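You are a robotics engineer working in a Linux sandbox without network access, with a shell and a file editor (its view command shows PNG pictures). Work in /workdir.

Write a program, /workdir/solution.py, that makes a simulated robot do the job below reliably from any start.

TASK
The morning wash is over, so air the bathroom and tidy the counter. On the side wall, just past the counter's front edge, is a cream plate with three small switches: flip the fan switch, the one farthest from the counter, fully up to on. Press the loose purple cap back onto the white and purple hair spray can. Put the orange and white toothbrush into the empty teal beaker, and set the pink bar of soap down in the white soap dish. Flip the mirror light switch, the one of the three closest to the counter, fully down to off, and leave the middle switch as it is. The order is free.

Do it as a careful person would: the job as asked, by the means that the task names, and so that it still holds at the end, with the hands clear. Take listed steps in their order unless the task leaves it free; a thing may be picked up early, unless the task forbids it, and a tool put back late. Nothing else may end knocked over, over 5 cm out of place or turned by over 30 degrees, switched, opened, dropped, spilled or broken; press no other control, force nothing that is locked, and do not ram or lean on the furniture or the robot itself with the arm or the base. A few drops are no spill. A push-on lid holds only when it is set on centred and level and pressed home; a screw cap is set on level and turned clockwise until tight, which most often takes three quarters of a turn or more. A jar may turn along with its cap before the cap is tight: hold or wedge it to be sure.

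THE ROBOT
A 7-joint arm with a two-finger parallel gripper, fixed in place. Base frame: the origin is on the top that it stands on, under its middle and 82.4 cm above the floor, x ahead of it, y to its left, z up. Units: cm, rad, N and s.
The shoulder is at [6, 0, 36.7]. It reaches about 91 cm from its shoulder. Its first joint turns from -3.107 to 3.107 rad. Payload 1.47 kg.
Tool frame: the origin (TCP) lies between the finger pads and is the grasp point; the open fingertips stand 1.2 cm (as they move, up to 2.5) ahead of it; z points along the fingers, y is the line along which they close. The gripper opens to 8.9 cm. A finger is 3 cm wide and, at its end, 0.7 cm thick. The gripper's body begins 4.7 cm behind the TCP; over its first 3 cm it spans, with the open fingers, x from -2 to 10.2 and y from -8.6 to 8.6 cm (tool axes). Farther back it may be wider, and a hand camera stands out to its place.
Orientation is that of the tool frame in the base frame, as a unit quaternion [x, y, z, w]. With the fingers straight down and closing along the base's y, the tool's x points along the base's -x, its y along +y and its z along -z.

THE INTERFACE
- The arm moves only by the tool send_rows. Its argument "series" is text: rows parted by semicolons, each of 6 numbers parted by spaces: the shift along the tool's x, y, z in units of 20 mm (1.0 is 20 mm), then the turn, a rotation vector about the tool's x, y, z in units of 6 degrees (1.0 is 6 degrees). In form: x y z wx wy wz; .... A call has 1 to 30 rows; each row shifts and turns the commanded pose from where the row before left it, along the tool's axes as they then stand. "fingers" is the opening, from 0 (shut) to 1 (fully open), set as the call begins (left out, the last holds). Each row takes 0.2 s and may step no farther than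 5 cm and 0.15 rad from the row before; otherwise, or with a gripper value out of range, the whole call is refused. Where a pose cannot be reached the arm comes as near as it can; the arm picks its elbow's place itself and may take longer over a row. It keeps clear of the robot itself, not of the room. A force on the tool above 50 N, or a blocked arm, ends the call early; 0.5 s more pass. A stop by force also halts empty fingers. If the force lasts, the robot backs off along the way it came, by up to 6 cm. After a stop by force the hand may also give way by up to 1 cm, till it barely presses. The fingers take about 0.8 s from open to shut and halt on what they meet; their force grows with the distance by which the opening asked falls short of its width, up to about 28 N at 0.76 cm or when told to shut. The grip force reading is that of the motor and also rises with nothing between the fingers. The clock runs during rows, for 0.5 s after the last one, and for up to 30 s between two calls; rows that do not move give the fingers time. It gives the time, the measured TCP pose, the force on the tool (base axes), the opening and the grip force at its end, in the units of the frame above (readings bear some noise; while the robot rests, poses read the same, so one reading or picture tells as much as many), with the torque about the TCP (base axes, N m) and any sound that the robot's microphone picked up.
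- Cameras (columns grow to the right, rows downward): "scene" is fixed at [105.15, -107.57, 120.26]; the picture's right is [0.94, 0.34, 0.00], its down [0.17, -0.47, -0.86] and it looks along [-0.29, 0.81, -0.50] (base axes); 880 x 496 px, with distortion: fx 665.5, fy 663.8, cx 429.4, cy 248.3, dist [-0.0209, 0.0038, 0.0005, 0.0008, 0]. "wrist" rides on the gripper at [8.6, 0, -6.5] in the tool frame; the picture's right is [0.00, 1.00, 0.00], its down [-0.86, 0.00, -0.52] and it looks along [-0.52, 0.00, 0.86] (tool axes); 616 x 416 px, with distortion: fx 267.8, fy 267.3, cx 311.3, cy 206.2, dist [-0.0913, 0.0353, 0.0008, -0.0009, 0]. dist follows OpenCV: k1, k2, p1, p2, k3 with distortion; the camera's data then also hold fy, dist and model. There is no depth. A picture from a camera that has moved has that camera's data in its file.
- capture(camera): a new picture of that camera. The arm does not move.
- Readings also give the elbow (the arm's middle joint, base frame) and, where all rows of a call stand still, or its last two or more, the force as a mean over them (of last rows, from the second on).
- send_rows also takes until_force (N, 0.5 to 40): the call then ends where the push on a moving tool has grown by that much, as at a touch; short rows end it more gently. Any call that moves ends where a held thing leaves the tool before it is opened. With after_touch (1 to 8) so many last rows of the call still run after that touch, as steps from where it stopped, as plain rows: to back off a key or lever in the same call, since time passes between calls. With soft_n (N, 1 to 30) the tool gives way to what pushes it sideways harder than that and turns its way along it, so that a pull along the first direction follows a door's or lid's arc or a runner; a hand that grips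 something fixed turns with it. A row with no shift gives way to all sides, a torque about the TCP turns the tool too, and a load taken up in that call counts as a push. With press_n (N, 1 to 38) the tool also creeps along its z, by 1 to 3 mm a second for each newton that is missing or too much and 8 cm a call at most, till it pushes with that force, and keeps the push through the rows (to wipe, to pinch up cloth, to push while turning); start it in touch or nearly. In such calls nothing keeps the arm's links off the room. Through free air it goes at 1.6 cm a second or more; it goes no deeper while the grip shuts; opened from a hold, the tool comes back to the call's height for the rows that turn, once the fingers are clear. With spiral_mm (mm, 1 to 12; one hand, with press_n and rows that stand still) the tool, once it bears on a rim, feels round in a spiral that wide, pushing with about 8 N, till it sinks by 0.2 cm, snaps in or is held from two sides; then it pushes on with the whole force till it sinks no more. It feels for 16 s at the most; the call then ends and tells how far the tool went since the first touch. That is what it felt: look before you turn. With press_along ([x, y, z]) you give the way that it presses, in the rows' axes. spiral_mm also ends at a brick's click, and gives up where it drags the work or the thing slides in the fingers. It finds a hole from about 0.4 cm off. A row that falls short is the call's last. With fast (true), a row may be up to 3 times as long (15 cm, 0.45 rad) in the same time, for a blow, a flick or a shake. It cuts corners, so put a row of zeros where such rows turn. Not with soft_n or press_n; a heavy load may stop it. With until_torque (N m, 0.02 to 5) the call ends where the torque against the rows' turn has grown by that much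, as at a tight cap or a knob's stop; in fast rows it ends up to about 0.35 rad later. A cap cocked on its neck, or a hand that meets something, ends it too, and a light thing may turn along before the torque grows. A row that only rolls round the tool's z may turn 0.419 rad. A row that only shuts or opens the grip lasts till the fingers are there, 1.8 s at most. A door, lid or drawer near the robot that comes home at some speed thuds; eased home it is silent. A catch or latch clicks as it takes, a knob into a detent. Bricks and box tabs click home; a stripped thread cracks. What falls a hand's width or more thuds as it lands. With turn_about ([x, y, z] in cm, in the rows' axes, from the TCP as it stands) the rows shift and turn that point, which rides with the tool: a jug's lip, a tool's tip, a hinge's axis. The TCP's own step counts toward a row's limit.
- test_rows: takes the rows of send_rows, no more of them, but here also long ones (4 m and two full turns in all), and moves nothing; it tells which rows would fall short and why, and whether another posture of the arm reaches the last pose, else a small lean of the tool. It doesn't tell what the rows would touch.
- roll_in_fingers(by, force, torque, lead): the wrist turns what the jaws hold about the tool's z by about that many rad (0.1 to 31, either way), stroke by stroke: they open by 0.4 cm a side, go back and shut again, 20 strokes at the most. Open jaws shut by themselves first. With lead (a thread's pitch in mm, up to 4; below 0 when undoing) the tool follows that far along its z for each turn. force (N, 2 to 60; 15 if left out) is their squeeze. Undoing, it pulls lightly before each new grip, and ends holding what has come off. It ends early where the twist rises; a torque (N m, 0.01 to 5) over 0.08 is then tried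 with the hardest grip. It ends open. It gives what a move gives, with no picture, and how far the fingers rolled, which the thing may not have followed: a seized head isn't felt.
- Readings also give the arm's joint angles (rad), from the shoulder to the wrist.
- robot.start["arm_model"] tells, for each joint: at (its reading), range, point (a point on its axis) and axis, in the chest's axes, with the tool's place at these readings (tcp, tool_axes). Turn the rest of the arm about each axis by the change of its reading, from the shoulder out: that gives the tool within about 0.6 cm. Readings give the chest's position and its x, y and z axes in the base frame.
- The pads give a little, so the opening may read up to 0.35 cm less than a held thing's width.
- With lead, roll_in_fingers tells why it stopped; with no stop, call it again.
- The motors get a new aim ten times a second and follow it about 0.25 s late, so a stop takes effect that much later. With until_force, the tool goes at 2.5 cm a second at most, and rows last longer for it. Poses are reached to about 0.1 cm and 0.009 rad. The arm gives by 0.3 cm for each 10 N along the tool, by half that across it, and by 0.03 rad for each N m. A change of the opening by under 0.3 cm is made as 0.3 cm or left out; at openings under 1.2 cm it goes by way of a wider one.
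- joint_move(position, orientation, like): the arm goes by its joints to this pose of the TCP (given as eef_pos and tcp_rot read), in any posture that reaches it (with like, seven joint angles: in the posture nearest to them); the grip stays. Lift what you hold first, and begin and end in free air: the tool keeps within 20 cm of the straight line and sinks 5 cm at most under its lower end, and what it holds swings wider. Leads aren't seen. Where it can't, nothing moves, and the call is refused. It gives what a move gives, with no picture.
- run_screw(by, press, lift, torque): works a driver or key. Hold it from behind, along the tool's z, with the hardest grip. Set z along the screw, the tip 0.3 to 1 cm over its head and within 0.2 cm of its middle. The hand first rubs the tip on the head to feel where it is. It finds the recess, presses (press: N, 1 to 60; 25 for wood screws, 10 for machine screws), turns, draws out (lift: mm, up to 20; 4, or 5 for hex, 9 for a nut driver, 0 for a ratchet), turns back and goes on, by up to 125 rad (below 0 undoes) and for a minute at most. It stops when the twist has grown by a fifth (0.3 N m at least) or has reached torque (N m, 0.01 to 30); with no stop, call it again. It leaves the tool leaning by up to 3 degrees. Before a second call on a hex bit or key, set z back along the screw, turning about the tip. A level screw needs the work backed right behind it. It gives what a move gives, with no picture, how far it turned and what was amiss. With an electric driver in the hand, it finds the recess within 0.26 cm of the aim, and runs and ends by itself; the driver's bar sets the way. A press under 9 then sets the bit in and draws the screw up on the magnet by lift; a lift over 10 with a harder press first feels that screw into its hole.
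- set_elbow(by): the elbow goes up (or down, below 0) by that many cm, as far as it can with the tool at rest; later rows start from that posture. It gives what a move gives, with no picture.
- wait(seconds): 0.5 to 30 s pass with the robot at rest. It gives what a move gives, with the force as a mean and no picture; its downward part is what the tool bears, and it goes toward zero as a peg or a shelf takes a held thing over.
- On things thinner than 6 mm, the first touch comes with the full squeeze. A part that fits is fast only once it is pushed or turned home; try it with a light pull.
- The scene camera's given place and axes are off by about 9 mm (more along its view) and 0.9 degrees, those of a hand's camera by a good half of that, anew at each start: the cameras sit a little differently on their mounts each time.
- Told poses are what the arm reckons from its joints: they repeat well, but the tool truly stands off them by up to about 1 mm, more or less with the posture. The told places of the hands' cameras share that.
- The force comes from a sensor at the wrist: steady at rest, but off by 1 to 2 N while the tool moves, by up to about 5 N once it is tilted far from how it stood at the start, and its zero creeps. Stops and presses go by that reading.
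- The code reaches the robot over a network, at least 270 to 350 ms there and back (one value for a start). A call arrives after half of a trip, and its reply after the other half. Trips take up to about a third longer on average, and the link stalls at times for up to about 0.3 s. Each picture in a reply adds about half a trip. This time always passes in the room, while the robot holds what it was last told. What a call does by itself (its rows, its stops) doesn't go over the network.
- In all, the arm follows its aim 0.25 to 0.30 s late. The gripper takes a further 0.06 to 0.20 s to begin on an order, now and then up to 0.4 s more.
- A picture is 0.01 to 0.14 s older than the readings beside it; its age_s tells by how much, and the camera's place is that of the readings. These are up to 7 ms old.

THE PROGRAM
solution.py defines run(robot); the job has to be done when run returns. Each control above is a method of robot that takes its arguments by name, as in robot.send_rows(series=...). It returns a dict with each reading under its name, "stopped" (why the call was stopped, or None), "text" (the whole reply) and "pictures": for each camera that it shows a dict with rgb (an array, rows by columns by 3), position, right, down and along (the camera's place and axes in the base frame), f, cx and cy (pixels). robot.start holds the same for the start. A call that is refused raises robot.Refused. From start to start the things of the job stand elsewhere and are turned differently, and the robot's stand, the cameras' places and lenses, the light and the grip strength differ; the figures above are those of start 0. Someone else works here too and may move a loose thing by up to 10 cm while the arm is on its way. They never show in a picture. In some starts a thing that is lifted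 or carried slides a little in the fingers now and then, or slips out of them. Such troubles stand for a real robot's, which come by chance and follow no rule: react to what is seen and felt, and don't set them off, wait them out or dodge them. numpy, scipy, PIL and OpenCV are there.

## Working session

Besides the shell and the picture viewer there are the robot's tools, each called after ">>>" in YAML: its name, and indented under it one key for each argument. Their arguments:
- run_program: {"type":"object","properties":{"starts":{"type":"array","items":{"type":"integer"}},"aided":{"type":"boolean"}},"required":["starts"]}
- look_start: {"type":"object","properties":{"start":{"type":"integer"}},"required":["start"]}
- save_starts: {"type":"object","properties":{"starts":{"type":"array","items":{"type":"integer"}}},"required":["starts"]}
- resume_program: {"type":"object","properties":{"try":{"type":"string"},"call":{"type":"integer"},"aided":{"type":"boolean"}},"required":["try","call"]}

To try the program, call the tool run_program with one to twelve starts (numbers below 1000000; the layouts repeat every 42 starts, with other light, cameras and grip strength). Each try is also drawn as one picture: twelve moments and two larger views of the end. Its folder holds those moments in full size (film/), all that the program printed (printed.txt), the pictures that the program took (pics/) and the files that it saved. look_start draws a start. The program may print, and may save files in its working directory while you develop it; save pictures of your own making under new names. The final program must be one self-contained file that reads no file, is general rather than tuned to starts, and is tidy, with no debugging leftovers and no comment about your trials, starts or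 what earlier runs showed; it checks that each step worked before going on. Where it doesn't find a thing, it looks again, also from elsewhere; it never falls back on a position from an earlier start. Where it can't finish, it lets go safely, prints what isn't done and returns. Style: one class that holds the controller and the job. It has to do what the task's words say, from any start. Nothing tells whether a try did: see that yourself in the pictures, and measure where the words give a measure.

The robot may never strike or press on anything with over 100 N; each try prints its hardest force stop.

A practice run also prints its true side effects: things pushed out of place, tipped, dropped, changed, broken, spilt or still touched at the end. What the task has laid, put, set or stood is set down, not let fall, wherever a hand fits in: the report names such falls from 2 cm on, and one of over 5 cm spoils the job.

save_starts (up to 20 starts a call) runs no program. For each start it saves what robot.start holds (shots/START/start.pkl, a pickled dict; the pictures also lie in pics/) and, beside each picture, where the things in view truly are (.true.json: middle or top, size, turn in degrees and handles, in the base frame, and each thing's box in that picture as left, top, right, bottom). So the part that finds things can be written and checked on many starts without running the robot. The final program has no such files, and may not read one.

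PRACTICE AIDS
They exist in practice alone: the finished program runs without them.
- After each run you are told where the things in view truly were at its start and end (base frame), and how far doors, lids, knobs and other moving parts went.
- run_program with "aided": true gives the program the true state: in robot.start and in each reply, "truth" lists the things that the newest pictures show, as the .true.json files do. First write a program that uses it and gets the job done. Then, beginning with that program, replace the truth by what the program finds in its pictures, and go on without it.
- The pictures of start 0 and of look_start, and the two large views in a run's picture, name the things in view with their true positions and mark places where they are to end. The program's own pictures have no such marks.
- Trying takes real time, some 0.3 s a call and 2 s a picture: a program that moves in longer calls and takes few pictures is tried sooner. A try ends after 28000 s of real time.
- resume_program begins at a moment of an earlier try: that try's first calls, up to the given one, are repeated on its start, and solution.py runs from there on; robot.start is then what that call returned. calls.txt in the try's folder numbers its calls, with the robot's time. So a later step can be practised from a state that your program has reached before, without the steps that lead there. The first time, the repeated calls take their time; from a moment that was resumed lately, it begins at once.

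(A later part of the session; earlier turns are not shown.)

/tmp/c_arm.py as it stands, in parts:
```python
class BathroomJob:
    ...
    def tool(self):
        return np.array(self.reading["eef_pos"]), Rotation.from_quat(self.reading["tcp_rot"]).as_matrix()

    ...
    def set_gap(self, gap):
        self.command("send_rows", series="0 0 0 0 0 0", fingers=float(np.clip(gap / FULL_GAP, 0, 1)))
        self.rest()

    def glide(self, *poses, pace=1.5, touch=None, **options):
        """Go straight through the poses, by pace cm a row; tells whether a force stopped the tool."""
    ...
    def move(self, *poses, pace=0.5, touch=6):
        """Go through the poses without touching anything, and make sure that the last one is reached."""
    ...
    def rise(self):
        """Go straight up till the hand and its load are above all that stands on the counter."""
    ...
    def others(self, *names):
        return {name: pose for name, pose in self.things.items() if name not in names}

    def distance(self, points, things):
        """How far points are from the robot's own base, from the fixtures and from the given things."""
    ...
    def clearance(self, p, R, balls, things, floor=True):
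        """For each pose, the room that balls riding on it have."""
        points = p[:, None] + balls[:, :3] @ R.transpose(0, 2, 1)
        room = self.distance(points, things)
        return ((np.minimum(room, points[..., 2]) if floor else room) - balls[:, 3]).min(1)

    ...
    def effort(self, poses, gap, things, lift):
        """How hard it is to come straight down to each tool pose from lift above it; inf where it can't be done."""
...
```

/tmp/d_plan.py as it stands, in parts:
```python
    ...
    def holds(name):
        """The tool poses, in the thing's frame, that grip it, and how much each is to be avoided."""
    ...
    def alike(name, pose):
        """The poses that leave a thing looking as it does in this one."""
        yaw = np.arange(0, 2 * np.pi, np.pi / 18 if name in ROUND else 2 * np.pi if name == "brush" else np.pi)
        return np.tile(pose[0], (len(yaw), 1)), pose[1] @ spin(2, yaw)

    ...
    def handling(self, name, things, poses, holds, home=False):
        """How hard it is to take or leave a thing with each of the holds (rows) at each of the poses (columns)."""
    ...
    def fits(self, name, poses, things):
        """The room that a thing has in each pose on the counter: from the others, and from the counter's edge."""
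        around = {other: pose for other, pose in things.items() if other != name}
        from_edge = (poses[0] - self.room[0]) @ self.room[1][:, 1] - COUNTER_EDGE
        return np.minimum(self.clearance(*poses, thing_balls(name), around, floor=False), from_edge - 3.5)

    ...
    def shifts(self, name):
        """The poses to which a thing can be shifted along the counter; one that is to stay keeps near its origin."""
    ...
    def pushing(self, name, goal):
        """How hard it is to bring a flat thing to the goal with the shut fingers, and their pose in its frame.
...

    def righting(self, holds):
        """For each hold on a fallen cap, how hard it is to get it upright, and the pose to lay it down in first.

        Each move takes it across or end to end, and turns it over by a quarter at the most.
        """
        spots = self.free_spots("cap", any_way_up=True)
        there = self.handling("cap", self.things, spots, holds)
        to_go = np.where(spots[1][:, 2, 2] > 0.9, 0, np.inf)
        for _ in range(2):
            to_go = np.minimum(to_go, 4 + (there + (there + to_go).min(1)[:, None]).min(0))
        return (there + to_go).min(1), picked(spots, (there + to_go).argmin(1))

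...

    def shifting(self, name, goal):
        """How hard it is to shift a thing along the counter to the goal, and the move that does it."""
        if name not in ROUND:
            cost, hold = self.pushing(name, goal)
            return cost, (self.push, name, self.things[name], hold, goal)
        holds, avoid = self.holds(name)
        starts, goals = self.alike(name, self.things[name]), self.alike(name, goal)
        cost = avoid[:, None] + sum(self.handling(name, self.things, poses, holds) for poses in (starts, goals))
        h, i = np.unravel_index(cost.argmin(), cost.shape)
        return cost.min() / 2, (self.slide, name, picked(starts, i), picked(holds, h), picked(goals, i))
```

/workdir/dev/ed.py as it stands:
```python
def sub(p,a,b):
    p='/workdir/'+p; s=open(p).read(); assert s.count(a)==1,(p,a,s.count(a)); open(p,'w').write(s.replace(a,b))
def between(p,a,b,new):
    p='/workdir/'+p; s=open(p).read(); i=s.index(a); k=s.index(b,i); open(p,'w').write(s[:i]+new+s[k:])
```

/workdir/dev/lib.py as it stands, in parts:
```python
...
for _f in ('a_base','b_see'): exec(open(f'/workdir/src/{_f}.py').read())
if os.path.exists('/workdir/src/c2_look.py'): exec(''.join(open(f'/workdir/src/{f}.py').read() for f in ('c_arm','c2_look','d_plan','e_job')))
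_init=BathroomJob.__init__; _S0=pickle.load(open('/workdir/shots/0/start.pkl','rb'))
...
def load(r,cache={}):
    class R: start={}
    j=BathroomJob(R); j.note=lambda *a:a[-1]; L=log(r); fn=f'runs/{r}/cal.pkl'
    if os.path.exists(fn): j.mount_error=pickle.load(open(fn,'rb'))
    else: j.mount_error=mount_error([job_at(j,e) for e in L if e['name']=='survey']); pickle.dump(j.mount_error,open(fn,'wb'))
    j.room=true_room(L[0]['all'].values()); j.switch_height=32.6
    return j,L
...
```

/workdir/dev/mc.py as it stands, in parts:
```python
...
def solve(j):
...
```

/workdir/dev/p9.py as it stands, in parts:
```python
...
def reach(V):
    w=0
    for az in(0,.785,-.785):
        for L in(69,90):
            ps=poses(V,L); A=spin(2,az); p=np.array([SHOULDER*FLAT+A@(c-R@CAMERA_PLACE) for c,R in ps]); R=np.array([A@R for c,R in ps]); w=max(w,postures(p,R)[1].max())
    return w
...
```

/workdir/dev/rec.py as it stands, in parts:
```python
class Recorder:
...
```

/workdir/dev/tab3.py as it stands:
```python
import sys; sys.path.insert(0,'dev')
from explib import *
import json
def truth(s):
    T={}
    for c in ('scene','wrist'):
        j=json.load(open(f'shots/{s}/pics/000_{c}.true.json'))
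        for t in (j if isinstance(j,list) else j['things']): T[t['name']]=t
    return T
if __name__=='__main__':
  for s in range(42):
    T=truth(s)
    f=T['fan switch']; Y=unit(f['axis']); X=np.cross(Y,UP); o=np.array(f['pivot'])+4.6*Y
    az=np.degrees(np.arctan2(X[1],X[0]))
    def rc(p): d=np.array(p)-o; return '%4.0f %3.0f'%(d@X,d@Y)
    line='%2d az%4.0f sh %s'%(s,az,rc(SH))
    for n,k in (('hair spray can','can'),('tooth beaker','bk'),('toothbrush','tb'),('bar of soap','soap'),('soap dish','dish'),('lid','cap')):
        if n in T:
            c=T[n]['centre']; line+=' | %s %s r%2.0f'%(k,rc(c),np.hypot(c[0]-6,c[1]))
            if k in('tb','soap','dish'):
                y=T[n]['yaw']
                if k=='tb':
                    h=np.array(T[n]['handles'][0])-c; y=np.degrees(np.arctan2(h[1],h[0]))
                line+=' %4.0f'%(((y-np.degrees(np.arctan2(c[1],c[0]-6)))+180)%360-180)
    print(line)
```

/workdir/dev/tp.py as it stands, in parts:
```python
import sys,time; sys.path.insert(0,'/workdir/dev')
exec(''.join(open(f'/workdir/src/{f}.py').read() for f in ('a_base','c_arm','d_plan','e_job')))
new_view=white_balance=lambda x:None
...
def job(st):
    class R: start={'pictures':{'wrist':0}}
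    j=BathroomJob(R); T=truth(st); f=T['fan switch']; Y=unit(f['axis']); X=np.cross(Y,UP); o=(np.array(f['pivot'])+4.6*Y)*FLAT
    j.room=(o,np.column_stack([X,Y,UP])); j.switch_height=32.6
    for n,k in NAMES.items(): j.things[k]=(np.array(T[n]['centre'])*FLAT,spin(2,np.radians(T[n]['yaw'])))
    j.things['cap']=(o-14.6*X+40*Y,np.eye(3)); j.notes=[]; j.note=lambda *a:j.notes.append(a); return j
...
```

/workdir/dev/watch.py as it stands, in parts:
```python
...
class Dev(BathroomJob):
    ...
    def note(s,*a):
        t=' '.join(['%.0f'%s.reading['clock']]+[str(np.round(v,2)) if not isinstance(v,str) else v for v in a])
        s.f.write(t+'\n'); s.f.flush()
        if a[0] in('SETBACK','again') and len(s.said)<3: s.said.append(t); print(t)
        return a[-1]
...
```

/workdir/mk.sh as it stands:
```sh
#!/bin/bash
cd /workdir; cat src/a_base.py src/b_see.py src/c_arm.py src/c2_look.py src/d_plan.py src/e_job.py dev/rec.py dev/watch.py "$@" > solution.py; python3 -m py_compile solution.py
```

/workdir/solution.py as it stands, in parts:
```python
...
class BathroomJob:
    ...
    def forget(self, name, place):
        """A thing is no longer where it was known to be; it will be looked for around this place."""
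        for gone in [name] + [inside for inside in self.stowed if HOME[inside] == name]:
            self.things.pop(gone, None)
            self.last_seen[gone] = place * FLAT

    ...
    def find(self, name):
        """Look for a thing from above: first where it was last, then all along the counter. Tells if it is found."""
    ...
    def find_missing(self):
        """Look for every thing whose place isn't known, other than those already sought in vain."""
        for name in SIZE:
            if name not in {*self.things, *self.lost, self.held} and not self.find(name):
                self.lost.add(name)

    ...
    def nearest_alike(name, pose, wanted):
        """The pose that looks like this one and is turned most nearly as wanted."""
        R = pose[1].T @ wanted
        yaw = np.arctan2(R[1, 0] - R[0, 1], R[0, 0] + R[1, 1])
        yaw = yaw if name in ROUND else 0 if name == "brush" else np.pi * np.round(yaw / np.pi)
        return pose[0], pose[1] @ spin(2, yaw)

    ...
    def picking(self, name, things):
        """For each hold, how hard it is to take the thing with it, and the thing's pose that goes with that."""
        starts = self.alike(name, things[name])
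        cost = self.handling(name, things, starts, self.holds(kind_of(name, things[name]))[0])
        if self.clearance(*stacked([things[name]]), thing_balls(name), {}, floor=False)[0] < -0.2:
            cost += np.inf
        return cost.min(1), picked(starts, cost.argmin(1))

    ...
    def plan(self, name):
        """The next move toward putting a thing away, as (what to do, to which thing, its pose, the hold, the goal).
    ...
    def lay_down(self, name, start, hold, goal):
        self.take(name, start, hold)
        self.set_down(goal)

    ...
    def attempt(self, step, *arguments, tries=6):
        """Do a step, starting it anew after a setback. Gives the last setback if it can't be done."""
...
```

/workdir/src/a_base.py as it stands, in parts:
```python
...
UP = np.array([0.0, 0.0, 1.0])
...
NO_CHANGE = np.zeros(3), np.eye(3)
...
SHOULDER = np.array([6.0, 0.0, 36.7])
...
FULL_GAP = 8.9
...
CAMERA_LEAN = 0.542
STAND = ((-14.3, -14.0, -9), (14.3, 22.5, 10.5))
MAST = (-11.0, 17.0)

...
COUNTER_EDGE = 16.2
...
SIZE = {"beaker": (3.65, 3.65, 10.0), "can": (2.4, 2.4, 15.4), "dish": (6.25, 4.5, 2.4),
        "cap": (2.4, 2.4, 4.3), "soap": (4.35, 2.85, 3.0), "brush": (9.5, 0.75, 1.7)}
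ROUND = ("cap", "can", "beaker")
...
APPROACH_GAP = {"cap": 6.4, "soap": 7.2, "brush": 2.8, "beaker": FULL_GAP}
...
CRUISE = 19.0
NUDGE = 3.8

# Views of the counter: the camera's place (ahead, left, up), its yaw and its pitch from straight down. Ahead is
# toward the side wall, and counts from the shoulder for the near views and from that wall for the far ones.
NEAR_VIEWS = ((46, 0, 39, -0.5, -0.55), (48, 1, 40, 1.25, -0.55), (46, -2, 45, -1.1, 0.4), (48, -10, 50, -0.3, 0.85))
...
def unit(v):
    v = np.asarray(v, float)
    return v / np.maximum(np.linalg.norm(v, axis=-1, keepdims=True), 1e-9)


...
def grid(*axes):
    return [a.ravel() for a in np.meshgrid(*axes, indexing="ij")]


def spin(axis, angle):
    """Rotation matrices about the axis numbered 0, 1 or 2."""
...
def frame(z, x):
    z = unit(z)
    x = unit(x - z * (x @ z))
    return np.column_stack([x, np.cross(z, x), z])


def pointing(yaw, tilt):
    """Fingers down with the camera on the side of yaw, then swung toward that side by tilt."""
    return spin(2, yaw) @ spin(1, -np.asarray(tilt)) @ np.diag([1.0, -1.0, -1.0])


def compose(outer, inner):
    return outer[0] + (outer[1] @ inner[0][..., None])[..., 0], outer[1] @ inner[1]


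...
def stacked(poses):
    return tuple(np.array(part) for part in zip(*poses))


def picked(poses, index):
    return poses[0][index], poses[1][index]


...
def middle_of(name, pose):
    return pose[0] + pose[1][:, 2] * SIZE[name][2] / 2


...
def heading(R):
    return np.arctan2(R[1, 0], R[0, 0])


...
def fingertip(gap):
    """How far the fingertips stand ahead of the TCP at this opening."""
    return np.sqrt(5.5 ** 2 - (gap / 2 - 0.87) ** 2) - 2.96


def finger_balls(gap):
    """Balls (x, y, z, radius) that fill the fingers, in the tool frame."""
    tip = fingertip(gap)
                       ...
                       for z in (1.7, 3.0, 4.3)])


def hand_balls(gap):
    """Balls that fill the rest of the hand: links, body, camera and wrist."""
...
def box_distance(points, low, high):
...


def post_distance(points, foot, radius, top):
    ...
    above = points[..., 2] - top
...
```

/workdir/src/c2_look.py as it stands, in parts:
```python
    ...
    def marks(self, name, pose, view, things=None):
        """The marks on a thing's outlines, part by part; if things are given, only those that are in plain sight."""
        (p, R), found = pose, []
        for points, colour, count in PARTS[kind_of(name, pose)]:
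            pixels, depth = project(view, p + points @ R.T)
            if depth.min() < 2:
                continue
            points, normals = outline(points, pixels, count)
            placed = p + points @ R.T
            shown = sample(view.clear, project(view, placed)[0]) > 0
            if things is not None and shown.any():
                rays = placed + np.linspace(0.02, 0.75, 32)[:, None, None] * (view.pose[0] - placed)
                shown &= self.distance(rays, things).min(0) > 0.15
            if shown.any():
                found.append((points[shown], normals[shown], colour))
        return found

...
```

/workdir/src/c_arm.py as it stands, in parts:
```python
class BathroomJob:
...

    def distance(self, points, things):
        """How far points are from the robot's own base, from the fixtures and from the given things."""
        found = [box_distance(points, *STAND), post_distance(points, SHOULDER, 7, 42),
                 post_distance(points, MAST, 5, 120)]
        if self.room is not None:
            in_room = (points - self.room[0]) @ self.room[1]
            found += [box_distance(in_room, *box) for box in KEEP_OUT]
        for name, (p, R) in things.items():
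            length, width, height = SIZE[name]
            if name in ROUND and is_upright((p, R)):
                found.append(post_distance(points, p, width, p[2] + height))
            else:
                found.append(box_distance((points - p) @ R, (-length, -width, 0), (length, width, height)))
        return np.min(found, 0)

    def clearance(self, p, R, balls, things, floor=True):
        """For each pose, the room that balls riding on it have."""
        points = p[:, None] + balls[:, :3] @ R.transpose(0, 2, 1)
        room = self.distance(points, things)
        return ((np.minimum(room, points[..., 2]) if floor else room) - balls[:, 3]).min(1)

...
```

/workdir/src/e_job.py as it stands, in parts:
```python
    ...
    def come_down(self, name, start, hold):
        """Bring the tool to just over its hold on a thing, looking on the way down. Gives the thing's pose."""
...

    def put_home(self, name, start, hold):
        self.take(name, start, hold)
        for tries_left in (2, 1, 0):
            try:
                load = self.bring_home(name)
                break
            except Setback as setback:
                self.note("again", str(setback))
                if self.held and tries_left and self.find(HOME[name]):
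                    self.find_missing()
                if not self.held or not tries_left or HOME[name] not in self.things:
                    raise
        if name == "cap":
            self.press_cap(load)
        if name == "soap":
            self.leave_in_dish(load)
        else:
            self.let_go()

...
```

```bash
cd /workdir; python3 - <<'E'
import sys; sys.path.insert(0,'dev')
from ed import *
between('src/d_plan.py','    def shifting(self, name, goal):','        holds, avoid = self.holds(name)\n        starts, goals = self.alike(name, self.things[name]), self.alike(name, goal)','''    def shifting(self, name, goal):
        """How hard it is to shift a thing along the counter to the goal, and the move that does it."""
        if name not in ROUND:
            cost, hold = self.pushing(name, goal)
            if np.isfinite(cost) or name == "dish":
                return cost, (self.push, name, self.things[name], hold, goal)
            cost, hold = self.dragging(goal)
            if np.isfinite(cost):
                return cost + 4, (self.drag, name, self.things[name], hold, goal)
''')
sub('src/d_plan.py','''    def righting(self, holds):''','''    def dragging(self, goal):
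        """How hard it is to bring the soap to the goal by its ends, and the tool's pose in its frame."""
        yaw, tilt, aside = grid((np.pi / 2, -np.pi / 2), np.radians(np.arange(-40, 41, 8)), np.linspace(-1.5, 1.5, 11))
        R, tip = pointing(yaw, tilt), fingertip(2 * SIZE["soap"][0])
        p = np.c_[0 * aside, aside, 0.25 + tip * np.cos(tilt) + 1.5 * abs(np.sin(tilt))]
        across, _, ahead = np.einsum("nij,ni->jn", R, middle_of("soap", NO_CHANGE) - p)
        cost = np.where((abs(across) < 1.0) & (ahead < tip - 0.6), across ** 2 + tilt ** 2, np.inf)
        for pose in (self.things["soap"], goal):
            cost += self.effort(compose(pose, (p, R)), FULL_GAP, self.others("soap"), CRUISE)
        return cost.min() / 2, picked((p, R), cost.argmin())

    def righting(self, holds):''')
sub('src/e_job.py','''    def put_home(self, name, start, hold):''','''    def drag(self, name, start, hold, goal):
        """Drag the soap by its ends. It only just fits between the fingers, which centre it as they come down."""
        self.set_gap(FULL_GAP)
        self.move(compose(self.come_down(name, start, hold), hold), pace=0.1)
        self.set_gap(0)
        self.glide((self.tool[0] + goal[0] - start[0], self.tool[1]), pace=0.3, touch=10)
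        self.set_gap(FULL_GAP)
        self.things[name] = goal
        self.rise()

    def put_home(self, name, start, hold):''')
E
cat > dev/rb.py <<'E'
# re-solve saved bad cases
import sys; files=sys.argv[1:]; sys.argv=['x','soap','0','100']
from mc import *
for f in files:
    for st,T,room in pickle.load(open(f,'rb')):
        j=job(st); j.things=dict(T); p,R=T['soap']; t=time.time(); good,line=solve(j)
        print(st,p[:2].round(1),round(np.degrees(heading(R))),'stand %.1f'%box_distance(p+7*UP,(-14.3,-14,0),(14.3,22.5,10)),line,'%.0fs'%(time.time()-t),flush=True)
E
(python3 dev/rb.py /tmp/bad2_soap_100.pkl > /tmp/m1.txt &  python3 dev/rb.py /tmp/bad2_soap_101.pkl > /tmp/m2.txt; wait); cat /tmp/m1.txt /tmp/m2.txt | sed 's/\[ */[/' | awk '{for(i=1;i<=NF;i++) if($i=="stand") print $(i+1), $0}' | sort -n | cut -d' ' -f2-
```

```text
11 [10.8 17. ] -29 stand -3.0  NONE 3s
11 [11.2 11.3] -43 stand -3.0  NONE 3s
11 [7.9 16.1] -44 stand -3.0  NONE 2s
14 [5.7 18.7] 19 stand -3.0  NONE 2s
14 [8.9 15.1] 22 stand -3.0  NONE 3s
20 [10.2 18.5] 162 stand -3.0  NONE 3s
20 [11.2 19.5] 167 stand -3.0  NONE 3s
3 [10.7 16.5] -52 stand -3.0  NONE 3s
3 [11.1 17.6] -49 stand -3.0  NONE 3s
11 [11.5 16.1] -43 stand -2.8  NONE 3s
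40 [7.4 20. ] -3 stand -2.5  NONE 2s
3 [12.5 17. ] -63 stand -1.8  NONE 4s
8 [12.5 10.4] 12 stand -1.8  NONE 2s
40 [12.7 14.9] -11 stand -1.6  NONE 5s
32 [13.3 14.1] 116 stand -1.0  NONE 3s
32 [13.4 14. ] 123 stand -0.9  NONE 3s
32 [13.5  9. ] 126 stand -0.8  NONE 3s
20 [13.6 15.2] 158 stand -0.7  NONE 4s
4 [13.9 11.3] 88 stand -0.4  NONE 1s
40 [4.4 22.3] 5 stand -0.2  NONE 1s
4 [14.9 13.5] 82 stand 0.6  NONE 2s
20 [15.  14.5] 164 stand 0.7  NONE 5s
32 [15.2 14.5] 114 stand 0.9  NONE 2s
11 [15.3 11.3] -29 stand 1.0  NONE 4s
37 [15.4 12.4] 74 stand 1.1  NONE 5s
37 [15.5 11.1] 68 stand 1.2  NONE 4s
5 [15.8  5.7] -42 stand 1.5  NONE 6s
10 [16.   4.4] 105 stand 1.7  NONE 4s
40 [8.1 24.2] 0 stand 1.7  NONE 2s
29 [-4.  -15.9] 109 stand 1.9  NONE 5s
29 [5.  -15.9] 115 stand 1.9  NONE 4s
29 [-2. -16.] 116 stand 2.0  NONE 5s
8 [16.3 11.4] 19 stand 2.0  NONE 3s
11 [16.4 12.2] -27 stand 2.1  NONE 5s
16 [16.4 12.9] 4 stand 2.1  NONE 6s
3 [16.6 12.9] -50 stand 2.3  NONE 6s
37 [16.6 10.1] 66 stand 2.3  NONE 5s
4 [16.6 12.4] 95 stand 2.3  drag:soap:13.8 2.0 2s
9 [16.9  3.8] -70 stand 2.6  NONE 6s
4 [17.3 14.9] 81 stand 3.0  drag:soap:13.7 1.8 1s
26 [17.5 -4.6] 100 stand 3.2  NONE 0s
26 [18.  -4.2] 119 stand 3.7  NONE 1s
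9 [18.   9.7] -89 stand 3.7  drag:soap:12.4 2.3 3s
9 [18.  0.] -82 stand 3.7  drag:soap:10.5 2.2 5s
17 [18.2 -5.8] -96 stand 3.9  drag:soap:11.6 2.7 3s
9 [18.7  4. ] -77 stand 4.4  drag:soap:10.1 2.6 6s
26 [19.2 -6.7] 119 stand 4.9  NONE 0s
22 [40.6 41.4] -57 stand 32.4  NONE 0s
```

```bash
cd /workdir; cat > /tmp/d.py <<'E'
import sys; sys.path.insert(0,'dev')
from tp import *
for st,x,y,a in ((9,16.6,6.7,-79),(37,16.6,10.1,66),(9,16.9,3.8,-70),(16,16.4,12.9,4),(29,-2,-16,116),(26,19.2,-6.7,119),(26,18,-4.2,119),(10,16,4.4,105),(8,16.3,11.4,19),(3,16.6,12.9,-50)):
    j=job(st); P=(np.array([x,y,0.]),spin(2,np.radians(a))); j.things['soap']=P
    sh=j.shifts('soap')
    yaw, tilt, aside = grid((np.pi / 2, -np.pi / 2), np.radians(np.arange(-64, 65, 8)), np.linspace(-2.5, 2.5, 21))
    R, tip = pointing(yaw, tilt), fingertip(2 * SIZE["soap"][0])
    p = np.c_[0 * aside, aside, 0.25 + tip * np.cos(tilt) + 1.5 * abs(np.sin(tilt))]
    across, _, ahead = np.einsum("nij,ni->jn", R, middle_of("soap", NO_CHANGE) - p)
    ok=(abs(across) < 1.0) & (ahead < tip - 0.6)
    T=picked(compose(P,(p,R)),ok); o=j.others('soap')
    h=j.clearance(*T,hand_balls(8.9),o); f=j.clearance(*T,finger_balls(8.9),o,floor=False); e=j.effort(T,8.9,o,CRUISE); m=np.minimum(h,f); i=m.argmax()
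    holds,_=j.holds('soap'); c=j.handling('soap',j.things,j.alike('soap',P),holds)
    print(st,x,y,a,'shifts',len(sh),'fits %.1f'%j.fits('soap',stacked([P]),j.things)[0],'best room hand %.2f finger %.2f tilt %.0f'%(h[i],f[i],np.degrees(tilt[ok][i])),'eff %.1f'%e.min(),'cross %.1f'%c.min(), 'room y %.1f'%((P[0]-j.room[0])@j.room[1][:,1]-COUNTER_EDGE), {k:np.round(v[0][:2]).tolist() for k,v in o.items() if np.linalg.norm(v[0]-P[0])<18})
E
python3 /tmp/d.py
```

```text
9 16.6 6.7 -79 shifts 55 fits -0.8 best room hand 0.41 finger 0.70 tilt -16 eff inf cross inf room y 22.5 {}
37 16.6 10.1 66 shifts 44 fits -1.2 best room hand 0.30 finger -0.32 tilt -16 eff inf cross inf room y 11.2 {}
9 16.9 3.8 -70 shifts 57 fits -0.8 best room hand 0.52 finger 0.29 tilt -16 eff inf cross inf room y 19.6 {}
16 16.4 12.9 4 shifts 59 fits -2.2 best room hand -4.56 finger -3.57 tilt 16 eff inf cross inf room y 18.3 {}
29 -2 -16 116 shifts 42 fits -2.4 best room hand -3.14 finger -3.12 tilt 64 eff inf cross inf room y 9.8 {}
26 19.2 -6.7 119 shifts 1 fits 1.3 best room hand 2.22 finger 1.64 tilt -16 eff 2.7 cross inf room y 7.5 {'dish': [22.0, 6.0]}
26 18 -4.2 119 shifts 7 fits 0.1 best room hand 0.58 finger -0.01 tilt -16 eff inf cross inf room y 10.1 {'dish': [22.0, 6.0]}
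10 16 4.4 105 shifts 47 fits -1.5 best room hand 0.12 finger -0.22 tilt -16 eff inf cross inf room y 12.6 {}
8 16.3 11.4 19 shifts 44 fits -2.3 best room hand -4.20 finger -3.51 tilt -32 eff inf cross inf room y 27.2 {}
3 16.6 12.9 -50 shifts 49 fits -1.7 best room hand -1.69 finger -1.40 tilt -16 eff inf cross inf room y 13.1 {}
```

```bash
cd /workdir; cat > /tmp/d.py <<'E'
import sys,pickle; sys.path.insert(0,'dev')
import tp
from tp import *
SOLID=tp.STAND; TRUE=((-14.2,-14.2,5.7),(14.2,22.3,10.3))
cases=[(st,T) for f in ('100','101') for st,T,room in pickle.load(open(f'/tmp/bad2_soap_{f}.pkl','rb'))]
sd=lambda T:box_distance(T['soap'][0]+7*UP,(-14.3,-14,0),(14.3,22.5,10))
def slant(j,T,gap,things):
    tp.STAND=TRUE; c=j.effort(T,gap,things,CRUISE)
    pts=T[0][:,None]+finger_balls(gap)[:,:3]@T[1].transpose(0,2,1)
    c[np.hypot(pts[...,0],pts[...,1]).min(1)<12]=np.inf
    B=np.vstack([hand_balls(gap),finger_balls(gap)])
    for L in (1.5,3,4.5,6,7.5):
        c[j.clearance(T[0]-L*T[1][:,:,2],T[1],B,things,floor=False)<.4]=np.inf
    tp.STAND=SOLID
    return np.maximum(c,j.effort((T[0]-9*T[1][:,:,2],T[1]),gap,things,CRUISE-5))
for st,T in sorted(cases,key=lambda c:sd(c[1])):
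    if sd(T)<-2: continue
    j=job(st); j.things=dict(T); P=T['soap']; o=j.others('soap'); out=[]
    for yaws,gap,w in (((np.pi/2,-np.pi/2),8.9,8.7),((0,np.pi),7.2,5.5)):
        yaw, tilt, aside = grid(yaws, np.radians(np.arange(-72, 73, 8)), np.linspace(-3.5, 3.5, 29))
        R, tip = pointing(yaw, tilt), fingertip(w)
        p = np.c_[aside*abs(np.cos(yaw)), aside*abs(np.sin(yaw)), 0.25 + tip * np.cos(tilt) + 1.5 * abs(np.sin(tilt))]
        across, _, ahead = np.einsum("nij,ni->jn", R, middle_of("soap", NO_CHANGE) - p)
        ok=(abs(across) < (1.0 if w>8 else 2)) & (ahead < tip - 0.6)
        c=slant(j,picked(compose(P,(p,R)),ok),gap,o); out.append('%.1f (%.0f)'%(c.min(),np.degrees(tilt[ok][c.argmin()])))
    # pushes
    best=(np.inf,0,0,0)
    out_dir=unit([box_distance(P[0]+7*UP+.01*e,*TRUE)-box_distance(P[0]+7*UP,*TRUE) for e in np.eye(3)[:2]]+[0])
    for a in np.arange(32)*np.pi/16:
        way=spin(2,a)[:,0]
        if way@out_dir<.15: continue
        behind,yaw,tilt=grid(np.arange(4,8.),(np.pi/2,-np.pi/2),(0,.35,.7,.95,1.2,-.35,-.7,-.95))
        R=pointing(a+yaw,tilt); p=P[0]-behind[:,None]*way-R[:,:,2]*(fingertip(0)-.8); p[:,2]=.4+fingertip(0)*np.cos(tilt)+1.5*abs(np.sin(tilt))
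        c=slant(j,(p,R),0,j.things)
        if np.isfinite(c.min()) and (best[0]==np.inf or way@out_dir>best[1]): best=(c.min(),way@out_dir,tilt[c.argmin()],behind[c.argmin()])
    print(st,P[0][:2].round(1),round(np.degrees(heading(P[1]))),'stand %.1f'%sd(T),'| ends',out[0],'| cross',out[1],'| push %.1f out %.2f tilt %.2f %d'%best,flush=True)
E
python3 /tmp/d.py
```

```text
3 [12.5 17. ] -63 stand -1.8 | ends inf (-72) | cross inf (-72) | push inf out 0.00 tilt 0.00 0
8 [12.5 10.4] 12 stand -1.8 | ends inf (-72) | cross inf (-72) | push inf out 0.00 tilt 0.00 0
40 [12.7 14.9] -11 stand -1.6 | ends inf (-72) | cross 8.9 (64) | push inf out 0.00 tilt 0.00 0
32 [13.3 14.1] 116 stand -1.0 | ends inf (-72) | cross inf (-72) | push inf out 0.00 tilt 0.00 0
32 [13.4 14. ] 123 stand -0.9 | ends inf (-72) | cross inf (-72) | push inf out 0.00 tilt 0.00 0
32 [13.5  9. ] 126 stand -0.8 | ends inf (-72) | cross inf (-72) | push inf out 0.00 tilt 0.00 0
20 [13.6 15.2] 158 stand -0.7 | ends inf (-72) | cross 4.7 (64) | push inf out 0.00 tilt 0.00 0
4 [13.9 11.3] 88 stand -0.4 | ends 6.2 (48) | cross inf (-72) | push inf out 0.00 tilt 0.00 0
40 [ 4.4 22.3] 5 stand -0.2 | ends inf (-72) | cross inf (-72) | push inf out 0.00 tilt 0.00 0
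4 [14.9 13.5] 82 stand 0.6 | ends 5.1 (-32) | cross inf (-72) | push 5.9 out 0.20 tilt -0.70 6
20 [15.  14.5] 164 stand 0.7 | ends inf (-72) | cross 3.8 (64) | push 4.5 out 0.20 tilt -0.70 5
32 [15.2 14.5] 114 stand 0.9 | ends inf (-72) | cross inf (-72) | push 5.4 out 0.20 tilt -0.70 7
11 [15.3 11.3] -29 stand 1.0 | ends inf (-72) | cross 6.7 (56) | push 4.0 out 0.20 tilt -0.70 6
37 [15.4 12.4] 74 stand 1.1 | ends 5.4 (56) | cross inf (-72) | push 4.5 out 0.20 tilt -0.70 7
37 [15.5 11.1] 68 stand 1.2 | ends 5.8 (56) | cross inf (-72) | push 4.5 out 0.20 tilt -0.70 7
5 [15.8  5.7] -42 stand 1.5 | ends inf (-72) | cross inf (-72) | push 4.2 out 0.20 tilt -0.70 7
40 [ 8.1 24.2] 0 stand 1.7 | ends inf (-72) | cross inf (-72) | push 10.1 out 0.38 tilt 0.70 7
10 [16.   4.4] 105 stand 1.7 | ends 3.1 (-32) | cross inf (-72) | push 14.9 out 0.38 tilt 0.95 6
29 [ -4.  -15.9] 109 stand 1.9 | ends inf (-72) | cross 2.4 (56) | push 6.3 out 0.38 tilt 0.95 7
29 [  5.  -15.9] 115 stand 1.9 | ends inf (-72) | cross 3.1 (-40) | push 9.4 out 0.38 tilt 0.95 6
8 [16.3 11.4] 19 stand 2.0 | ends inf (-72) | cross 4.8 (40) | push 14.0 out 0.38 tilt 0.95 7
29 [ -2. -16.] 116 stand 2.0 | ends inf (-72) | cross 3.2 (-40) | push 11.2 out 0.38 tilt 0.95 6
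11 [16.4 12.2] -27 stand 2.1 | ends inf (-72) | cross 3.9 (-40) | push 4.2 out 0.38 tilt 0.95 7
16 [16.4 12.9] 4 stand 2.1 | ends inf (-72) | cross 0.7 (-32) | push 5.3 out 0.38 tilt 0.70 5
37 [16.6 10.1] 66 stand 2.3 | ends 4.5 (-32) | cross inf (-72) | push 8.6 out 0.38 tilt 0.95 7
4 [16.6 12.4] 95 stand 2.3 | ends 2.7 (-32) | cross inf (-72) | push 12.8 out 0.38 tilt 0.95 7
3 [16.6 12.9] -50 stand 2.3 | ends 5.4 (64) | cross 9.3 (64) | push 4.8 out 0.38 tilt 0.95 7
9 [16.9  3.8] -70 stand 2.6 | ends 1.9 (-32) | cross inf (-72) | push 5.2 out 0.38 tilt -0.70 6
4 [17.3 14.9] 81 stand 3.0 | ends 3.4 (-24) | cross inf (-72) | push 4.8 out 0.38 tilt -0.70 7
26 [17.5 -4.6] 100 stand 3.2 | ends inf (-72) | cross inf (-72) | push 4.3 out 0.38 tilt -0.70 7
9 [18.  0.] -82 stand 3.7 | ends 1.3 (-32) | cross inf (-72) | push 11.8 out 0.38 tilt 0.70 7
26 [18.  -4.2] 119 stand 3.7 | ends 5.9 (-32) | cross inf (-72) | push 14.5 out 0.56 tilt 0.95 7
9 [18.   9.7] -89 stand 3.7 | ends 4.3 (40) | cross inf (-72) | push 3.8 out 0.38 tilt -0.70 7
17 [18.2 -5.8] -96 stand 3.9 | ends 1.2 (-32) | cross inf (-72) | push 5.0 out 0.56 tilt -0.70 7
9 [18.7  4. ] -77 stand 4.4 | ends 1.1 (-32) | cross inf (-72) | push 14.6 out 0.56 tilt 0.95 7
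26 [19.2 -6.7] 119 stand 4.9 | ends 1.5 (-32) | cross 3.9 (64) | push 12.3 out 0.71 tilt 0.95 7
22 [40.6 41.4] -57 stand 32.4 | ends 0.2 (48) | cross inf (-72) | push 0.2 out 1.00 tilt 0.00 7
```

```bash
cd /workdir; python3 - <<'E'
import sys; sys.path.insert(0,'dev')
from ed import *
sub('src/a_base.py','''STAND = ((-14.3, -14.0, -9), (14.3, 22.5, 10.5))
''','''# The stand is a platform on a round foot. From above, the room under its overhang is out of reach.
STAND = ((-14.3, -14.0, -9), (14.3, 22.5, 10.5))
PLATFORM = ((-14.2, -14.2, 5.7), (14.2, 22.3, 10.3))
FOOT_RADIUS = 11.5
''')
sub('src/a_base.py','''NUDGE = 3.8
''','''NUDGE = 3.8
# To get under the stand's overhang, the tool comes down this far short of its aim and then goes along its fingers.
HELD_BACK = -7.0 * UP, np.eye(3)
''')
sub('src/c_arm.py','''    def distance(self, points, things):
        """How far points are from the robot's own base, from the fixtures and from the given things."""
        found = [box_distance(points, *STAND), post_distance(points, SHOULDER, 7, 42),
                 post_distance(points, MAST, 5, 120)]
''','''    def distance(self, points, things, from_side=False):
        """How far points are from the robot's own base, from the fixtures and from the given things."""
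        found = [box_distance(points, *(PLATFORM if from_side else STAND)), post_distance(points, (0, 0), FOOT_RADIUS, 6),
                 post_distance(points, SHOULDER, 7, 42), post_distance(points, MAST, 5, 120)]
''')
sub('src/c_arm.py','''    def clearance(self, p, R, balls, things, floor=True):''','''    def clearance(self, p, R, balls, things, floor=True, from_side=False):''')
sub('src/c_arm.py','''        room = self.distance(points, things)
        return (''','''        room = self.distance(points, things, from_side)
        return (''')
sub('src/c2_look.py','shown &= self.distance(rays, things).min(0) > 0.15','shown &= self.distance(rays, things, from_side=True).min(0) > 0.15')
between('src/d_plan.py','    def dragging(self, goal):','    def righting(self, holds):','''    def dragging(self, goal):
        """How hard it is to reach in for the soap and drag it to the goal, and the tool's pose in its frame."""
        start, around, options = self.things["soap"], self.others("soap"), []
        for yaw, width, gap in ((0, 5.5, APPROACH_GAP["soap"]), (np.pi / 2, 8.7, FULL_GAP)):
            side, tilt, across = grid((0, np.pi), np.radians(np.arange(-64, 65, 8)), np.linspace(-0.8, 0.8, 5))
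            R = pointing(yaw + side, tilt)
            # The pads meet the soap's middle this far behind their tips, when those just clear the counter.
            inset = (1.25 - 1.5 * abs(np.sin(tilt)) - across * np.sin(tilt)) / np.cos(tilt)
            p = middle_of("soap", NO_CHANGE) - across[:, None] * R[:, :, 0]
            p -= (fingertip(width) - inset)[:, None] * R[:, :, 2]
            tools, shift = compose(start, (p, R)), goal[0] - start[0]
            cost = np.where(inset > 0.6, across ** 2 + tilt ** 2, np.inf)
            for share in (0, 1):
                cost += self.effort(compose((tools[0] + share * shift, tools[1]), HELD_BACK), gap, around, CRUISE)
            for step in [-back * tools[1][:, :, 2] for back in np.arange(0, 7, 1.5)] + [shift / 4, shift / 2, shift]:
                poses = tools[0] + step, tools[1]
                cost[self.clearance(*poses, hand_balls(gap), around, from_side=True) < 0.4] = np.inf
                cost[self.clearance(*poses, finger_balls(gap), around, floor=False, from_side=True) < 0.4] = np.inf
            options.append((cost.min() / 2, picked((p, R), cost.argmin())))
        return min(options, key=lambda option: option[0])

''')
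sub('src/d_plan.py','''            cost, hold = self.dragging(goal)
            if np.isfinite(cost):
                return cost + 4, (self.drag, name, self.things[name], hold, goal)
''','''            cost, hold = self.dragging(goal)
            return cost + 4, (self.drag, name, self.things[name], hold, goal)
''')
between('src/e_job.py','    def drag(self, name, start, hold, goal):','    def put_home(','''    def drag(self, name, start, hold, goal):
        """Reach in along the fingers and drag the soap out. By its ends it only just fits between them."""
        gap = FULL_GAP if abs(hold[1][0, 1]) > 0.5 else APPROACH_GAP[name]
        self.set_gap(gap)
        start = self.come_down(name, start, compose(hold, HELD_BACK))
        pose = compose(start, hold)
        try:
            self.move(compose(pose, HELD_BACK), pose, pace=0.2)
            self.set_gap(0)
            self.glide((pose[0] + goal[0] - start[0], pose[1]), pace=0.3, touch=10)
            self.things[name] = goal
        finally:
            self.set_gap(gap)
            self.glide(compose(self.tool, HELD_BACK), pace=0.4, touch=6)
        self.rise()

''')
E
(python3 dev/rb.py /tmp/bad2_soap_100.pkl > /tmp/m1.txt &  python3 dev/rb.py /tmp/bad2_soap_101.pkl > /tmp/m2.txt; wait); cat /tmp/m1.txt /tmp/m2.txt | sed 's/\[ */[/' | awk '{for(i=1;i<=NF;i++) if($i=="stand") print $(i+1), $0}' | sort -n | cut -d' ' -f2- | tail -38
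```

```text
40 [7.4 20. ] -3 stand -2.5  NONE 5s
3 [12.5 17. ] -63 stand -1.8  NONE 8s
8 [12.5 10.4] 12 stand -1.8  NONE 4s
40 [12.7 14.9] -11 stand -1.6  drag:soap:14.6 0.9 11s
32 [13.3 14.1] 116 stand -1.0  NONE 5s
32 [13.4 14. ] 123 stand -0.9  NONE 6s
32 [13.5  9. ] 126 stand -0.8  NONE 6s
20 [13.6 15.2] 158 stand -0.7  drag:soap:13.9 1.0 10s
4 [13.9 11.3] 88 stand -0.4  drag:soap:14.7 2.5 2s
40 [4.4 22.3] 5 stand -0.2  NONE 3s
4 [14.9 13.5] 82 stand 0.6  drag:soap:14.5 2.6 3s
20 [15.  14.5] 164 stand 0.7  drag:soap:8.1 1.1 10s
32 [15.2 14.5] 114 stand 0.9  NONE 5s
11 [15.3 11.3] -29 stand 1.0  drag:soap:11.5 1.3 10s
37 [15.4 12.4] 74 stand 1.1  drag:soap:10.5 0.6 10s
37 [15.5 11.1] 68 stand 1.2  drag:soap:10.9 0.5 8s
5 [15.8  5.7] -42 stand 1.5  NONE 13s
10 [16.   4.4] 105 stand 1.7  drag:soap:10.5 2.8 7s
40 [8.1 24.2] 0 stand 1.7  NONE 4s
29 [-4.  -15.9] 109 stand 1.9  drag:soap:7.4 0.6 11s
29 [5.  -15.9] 115 stand 1.9  drag:soap:7.4 0.7 9s
29 [-2. -16.] 116 stand 2.0  drag:soap:7.6 0.8 10s
8 [16.3 11.4] 19 stand 2.0  drag:soap:12.8 2.9 7s
11 [16.4 12.2] -27 stand 2.1  drag:soap:8.6 1.5 9s
16 [16.4 12.9] 4 stand 2.1  drag:soap:7.5 0.8 12s
3 [16.6 12.9] -50 stand 2.3  drag:soap:10.8 1.4 12s
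37 [16.6 10.1] 66 stand 2.3  drag:soap:8.3 0.5 9s
4 [16.6 12.4] 95 stand 2.3  drag:soap:12.2 2.4 5s
9 [16.9  3.8] -70 stand 2.6  drag:soap:10.0 2.3 11s
4 [17.3 14.9] 81 stand 3.0  drag:soap:12.3 1.8 3s
26 [17.5 -4.6] 100 stand 3.2  NONE 1s
26 [18.  -4.2] 119 stand 3.7  drag:soap:14.1 2.9 2s
9 [18.   9.7] -89 stand 3.7  drag:soap:10.7 2.3 6s
9 [18.  0.] -82 stand 3.7  drag:soap:9.8 2.2 11s
17 [18.2 -5.8] -96 stand 3.9  drag:soap:11.5 2.7 7s
9 [18.7  4. ] -77 stand 4.4  drag:soap:9.5 2.6 12s
26 [19.2 -6.7] 119 stand 4.9  drag:soap:11.8 2.7 0s
22 [40.6 41.4] -57 stand 32.4  NONE 0s
```

```bash
cd /workdir; sed 's#/workdir/src/#/workdir/old/src_059/#' dev/tp.py > dev/tp_old.py; (python3 dev/tp_old.py > /tmp/t0.txt & python3 dev/tp.py > /tmp/t1.txt; wait); diff /tmp/t0.txt /tmp/t1.txt; grep -c . /tmp/t1.txt; grep ":" /tmp/t1.txt
```

```text
15c15
< 14 | soap push:soap:6.2[  2. -12.] 0.5 | cap 2.0 | brush 1.4
---
> 14 | soap push:soap:6.2[  2. -12.] 0.5 (7s) | cap 2.0 | brush 1.4
21c21
< 20 | soap push:soap:4.6[-3. -4.] 1.5 | cap 0.0 | brush lay_down:brush:1.5 0.4
---
> 20 | soap push:soap:4.6[-3. -4.] 1.5 (6s) | cap 0.0 | brush lay_down:brush:1.5 0.4
41c41
< 40 | soap push:soap:6.3[ 3. -4.] 0.6 | cap lay_down:cap:4.9 0.2 | brush 0.5
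---
> 40 | soap push:soap:6.3[ 3. -4.] 0.6 (4s) | cap lay_down:cap:4.9 0.2 | brush 0.5
42
 1 | soap 0.7 | cap lay_down:cap:3.2 0.2 | brush 0.3
 6 | soap 1.0 | cap 0.3 | brush lay_down:brush:4.3 0.7
 7 | soap 1.0 | cap 0.1 | brush lay_down:brush:1.4 0.4
 9 | soap 3.3 | cap 0.2 | brush lay_down:brush:1.6 0.2
10 | soap push:soap:9.4[7. 3.] 3.8 | cap 0.9 | brush 0.3
11 | soap push:soap:7.7[ -5. -11.] 2.2 | cap 0.4 | brush 1.2
12 | soap 2.8 | cap 1.5 | brush lay_down:brush:2.0 0.7
14 | soap push:soap:6.2[  2. -12.] 0.5 (7s) | cap 2.0 | brush 1.4
17 | soap lay_down:soap:8.1 1.4 | cap 1.5 | brush 0.5
18 | soap 1.4 | cap 0.0 | brush lay_down:brush:3.2 0.8
20 | soap push:soap:4.6[-3. -4.] 1.5 (6s) | cap 0.0 | brush lay_down:brush:1.5 0.4
21 | soap 1.1 | cap 0.0 | brush lay_down:brush:1.4 0.3
22 | soap push:dish:4.6[3. 3.] 2.0 | cap 0.1 | brush 0.6
26 | soap push:soap:7.9[ 8. -2.] 2.7 | cap 0.0 | brush 0.7
32 | soap lay_down:soap:5.5 0.4 | cap 2.3 | brush 0.4
34 | soap 0.9 | cap lay_down:cap:3.3 0.2 | brush 0.3
36 | soap 1.1 | cap lay_down:cap:2.0 0.2 | brush 0.4
37 | soap 0.4 | cap lay_down:cap:4.8 0.2 | brush 0.5
39 | soap push:soap:4.8[-3. -4.] 1.2 | cap 0.0 | brush 1.2
40 | soap push:soap:6.3[ 3. -4.] 0.6 (4s) | cap lay_down:cap:4.9 0.2 | brush 0.5
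41 | soap push:soap:4.5[-1. -5.] 0.9 | cap 0.5 | brush 1.3
```

```bash
cd /workdir; python3 - <<'E'
import sys; sys.path.insert(0,'dev')
from tp import *
C={4:(14.9,13.5,82),37:(15.5,11.1,68),10:(16,4.4,105),29:(-2,-16,116),8:(16.3,11.4,19),16:(16.4,12.9,4),3:(16.6,12.9,-50),17:(18.2,-5.8,-96),11:(16.4,12.2,-27),20:(15,14.5,164),32:(16.2,8,100)}
tab=[(job(st).things['soap'][0][:2].round(1).tolist(),c) for st,c in C.items()]
open('dev/inject3.py','w').write('''
# practice only: put the soap under the stand's overhang first
TAB=%r
class Inj(Dev):
    def run(s):
        s.attempt(s.survey,tries=2)
        p=s.things['soap'][0][:2]; d,c=min((np.linalg.norm(p-a),c) for a,c in TAB)
        if d<.5:
            target=(np.array([c[0],c[1],0.]),spin(2,np.radians(c[2])))
            def inject():
                s.find_missing(); keep=s.things['soap']; s.things['soap']=target
                do,_,_,hold,out=s.plan('soap'); s.things['soap']=keep; s.note('INJ',do.__name__,out[0],hold[0])
                for _ in range(3):
                    pick,starts=s.picking('soap',s.things); holds,avoid=s.holds('soap'); outs=s.alike('soap',out)
                    cost=(pick+avoid)[:,None]+s.handling('soap',s.things,outs,holds)
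                    if np.isfinite(cost.min()): break
                    m,n,*how=s.plan('soap'); m(n,*how); s.find(n)
                h,i=np.unravel_index(cost.argmin(),cost.shape)
                s.lay_down('soap',picked(starts,h),picked(holds,h),picked(outs,i)); s.find('soap')
                s.drag('soap',s.nearest_alike('soap',s.things['soap'],out[1]),hold,target)
                s.forget('soap',target[0]); s.note('INJ done')
            print('inject',c,s.attempt(inject,tries=2))
        print(s.attempt(s.put_away,'soap'))
def run(robot):
    j=Inj(Recorder(robot))
    try: j.run()
    finally: pickle.dump(j.log,open('log.pkl','wb'))
'''%tab)
print([3192+k for k in C])
E
./mk.sh dev/inject3.py
```

```text
[3196, 3229, 3202, 3221, 3200, 3208, 3195, 3209, 3203, 3212, 3224]
```

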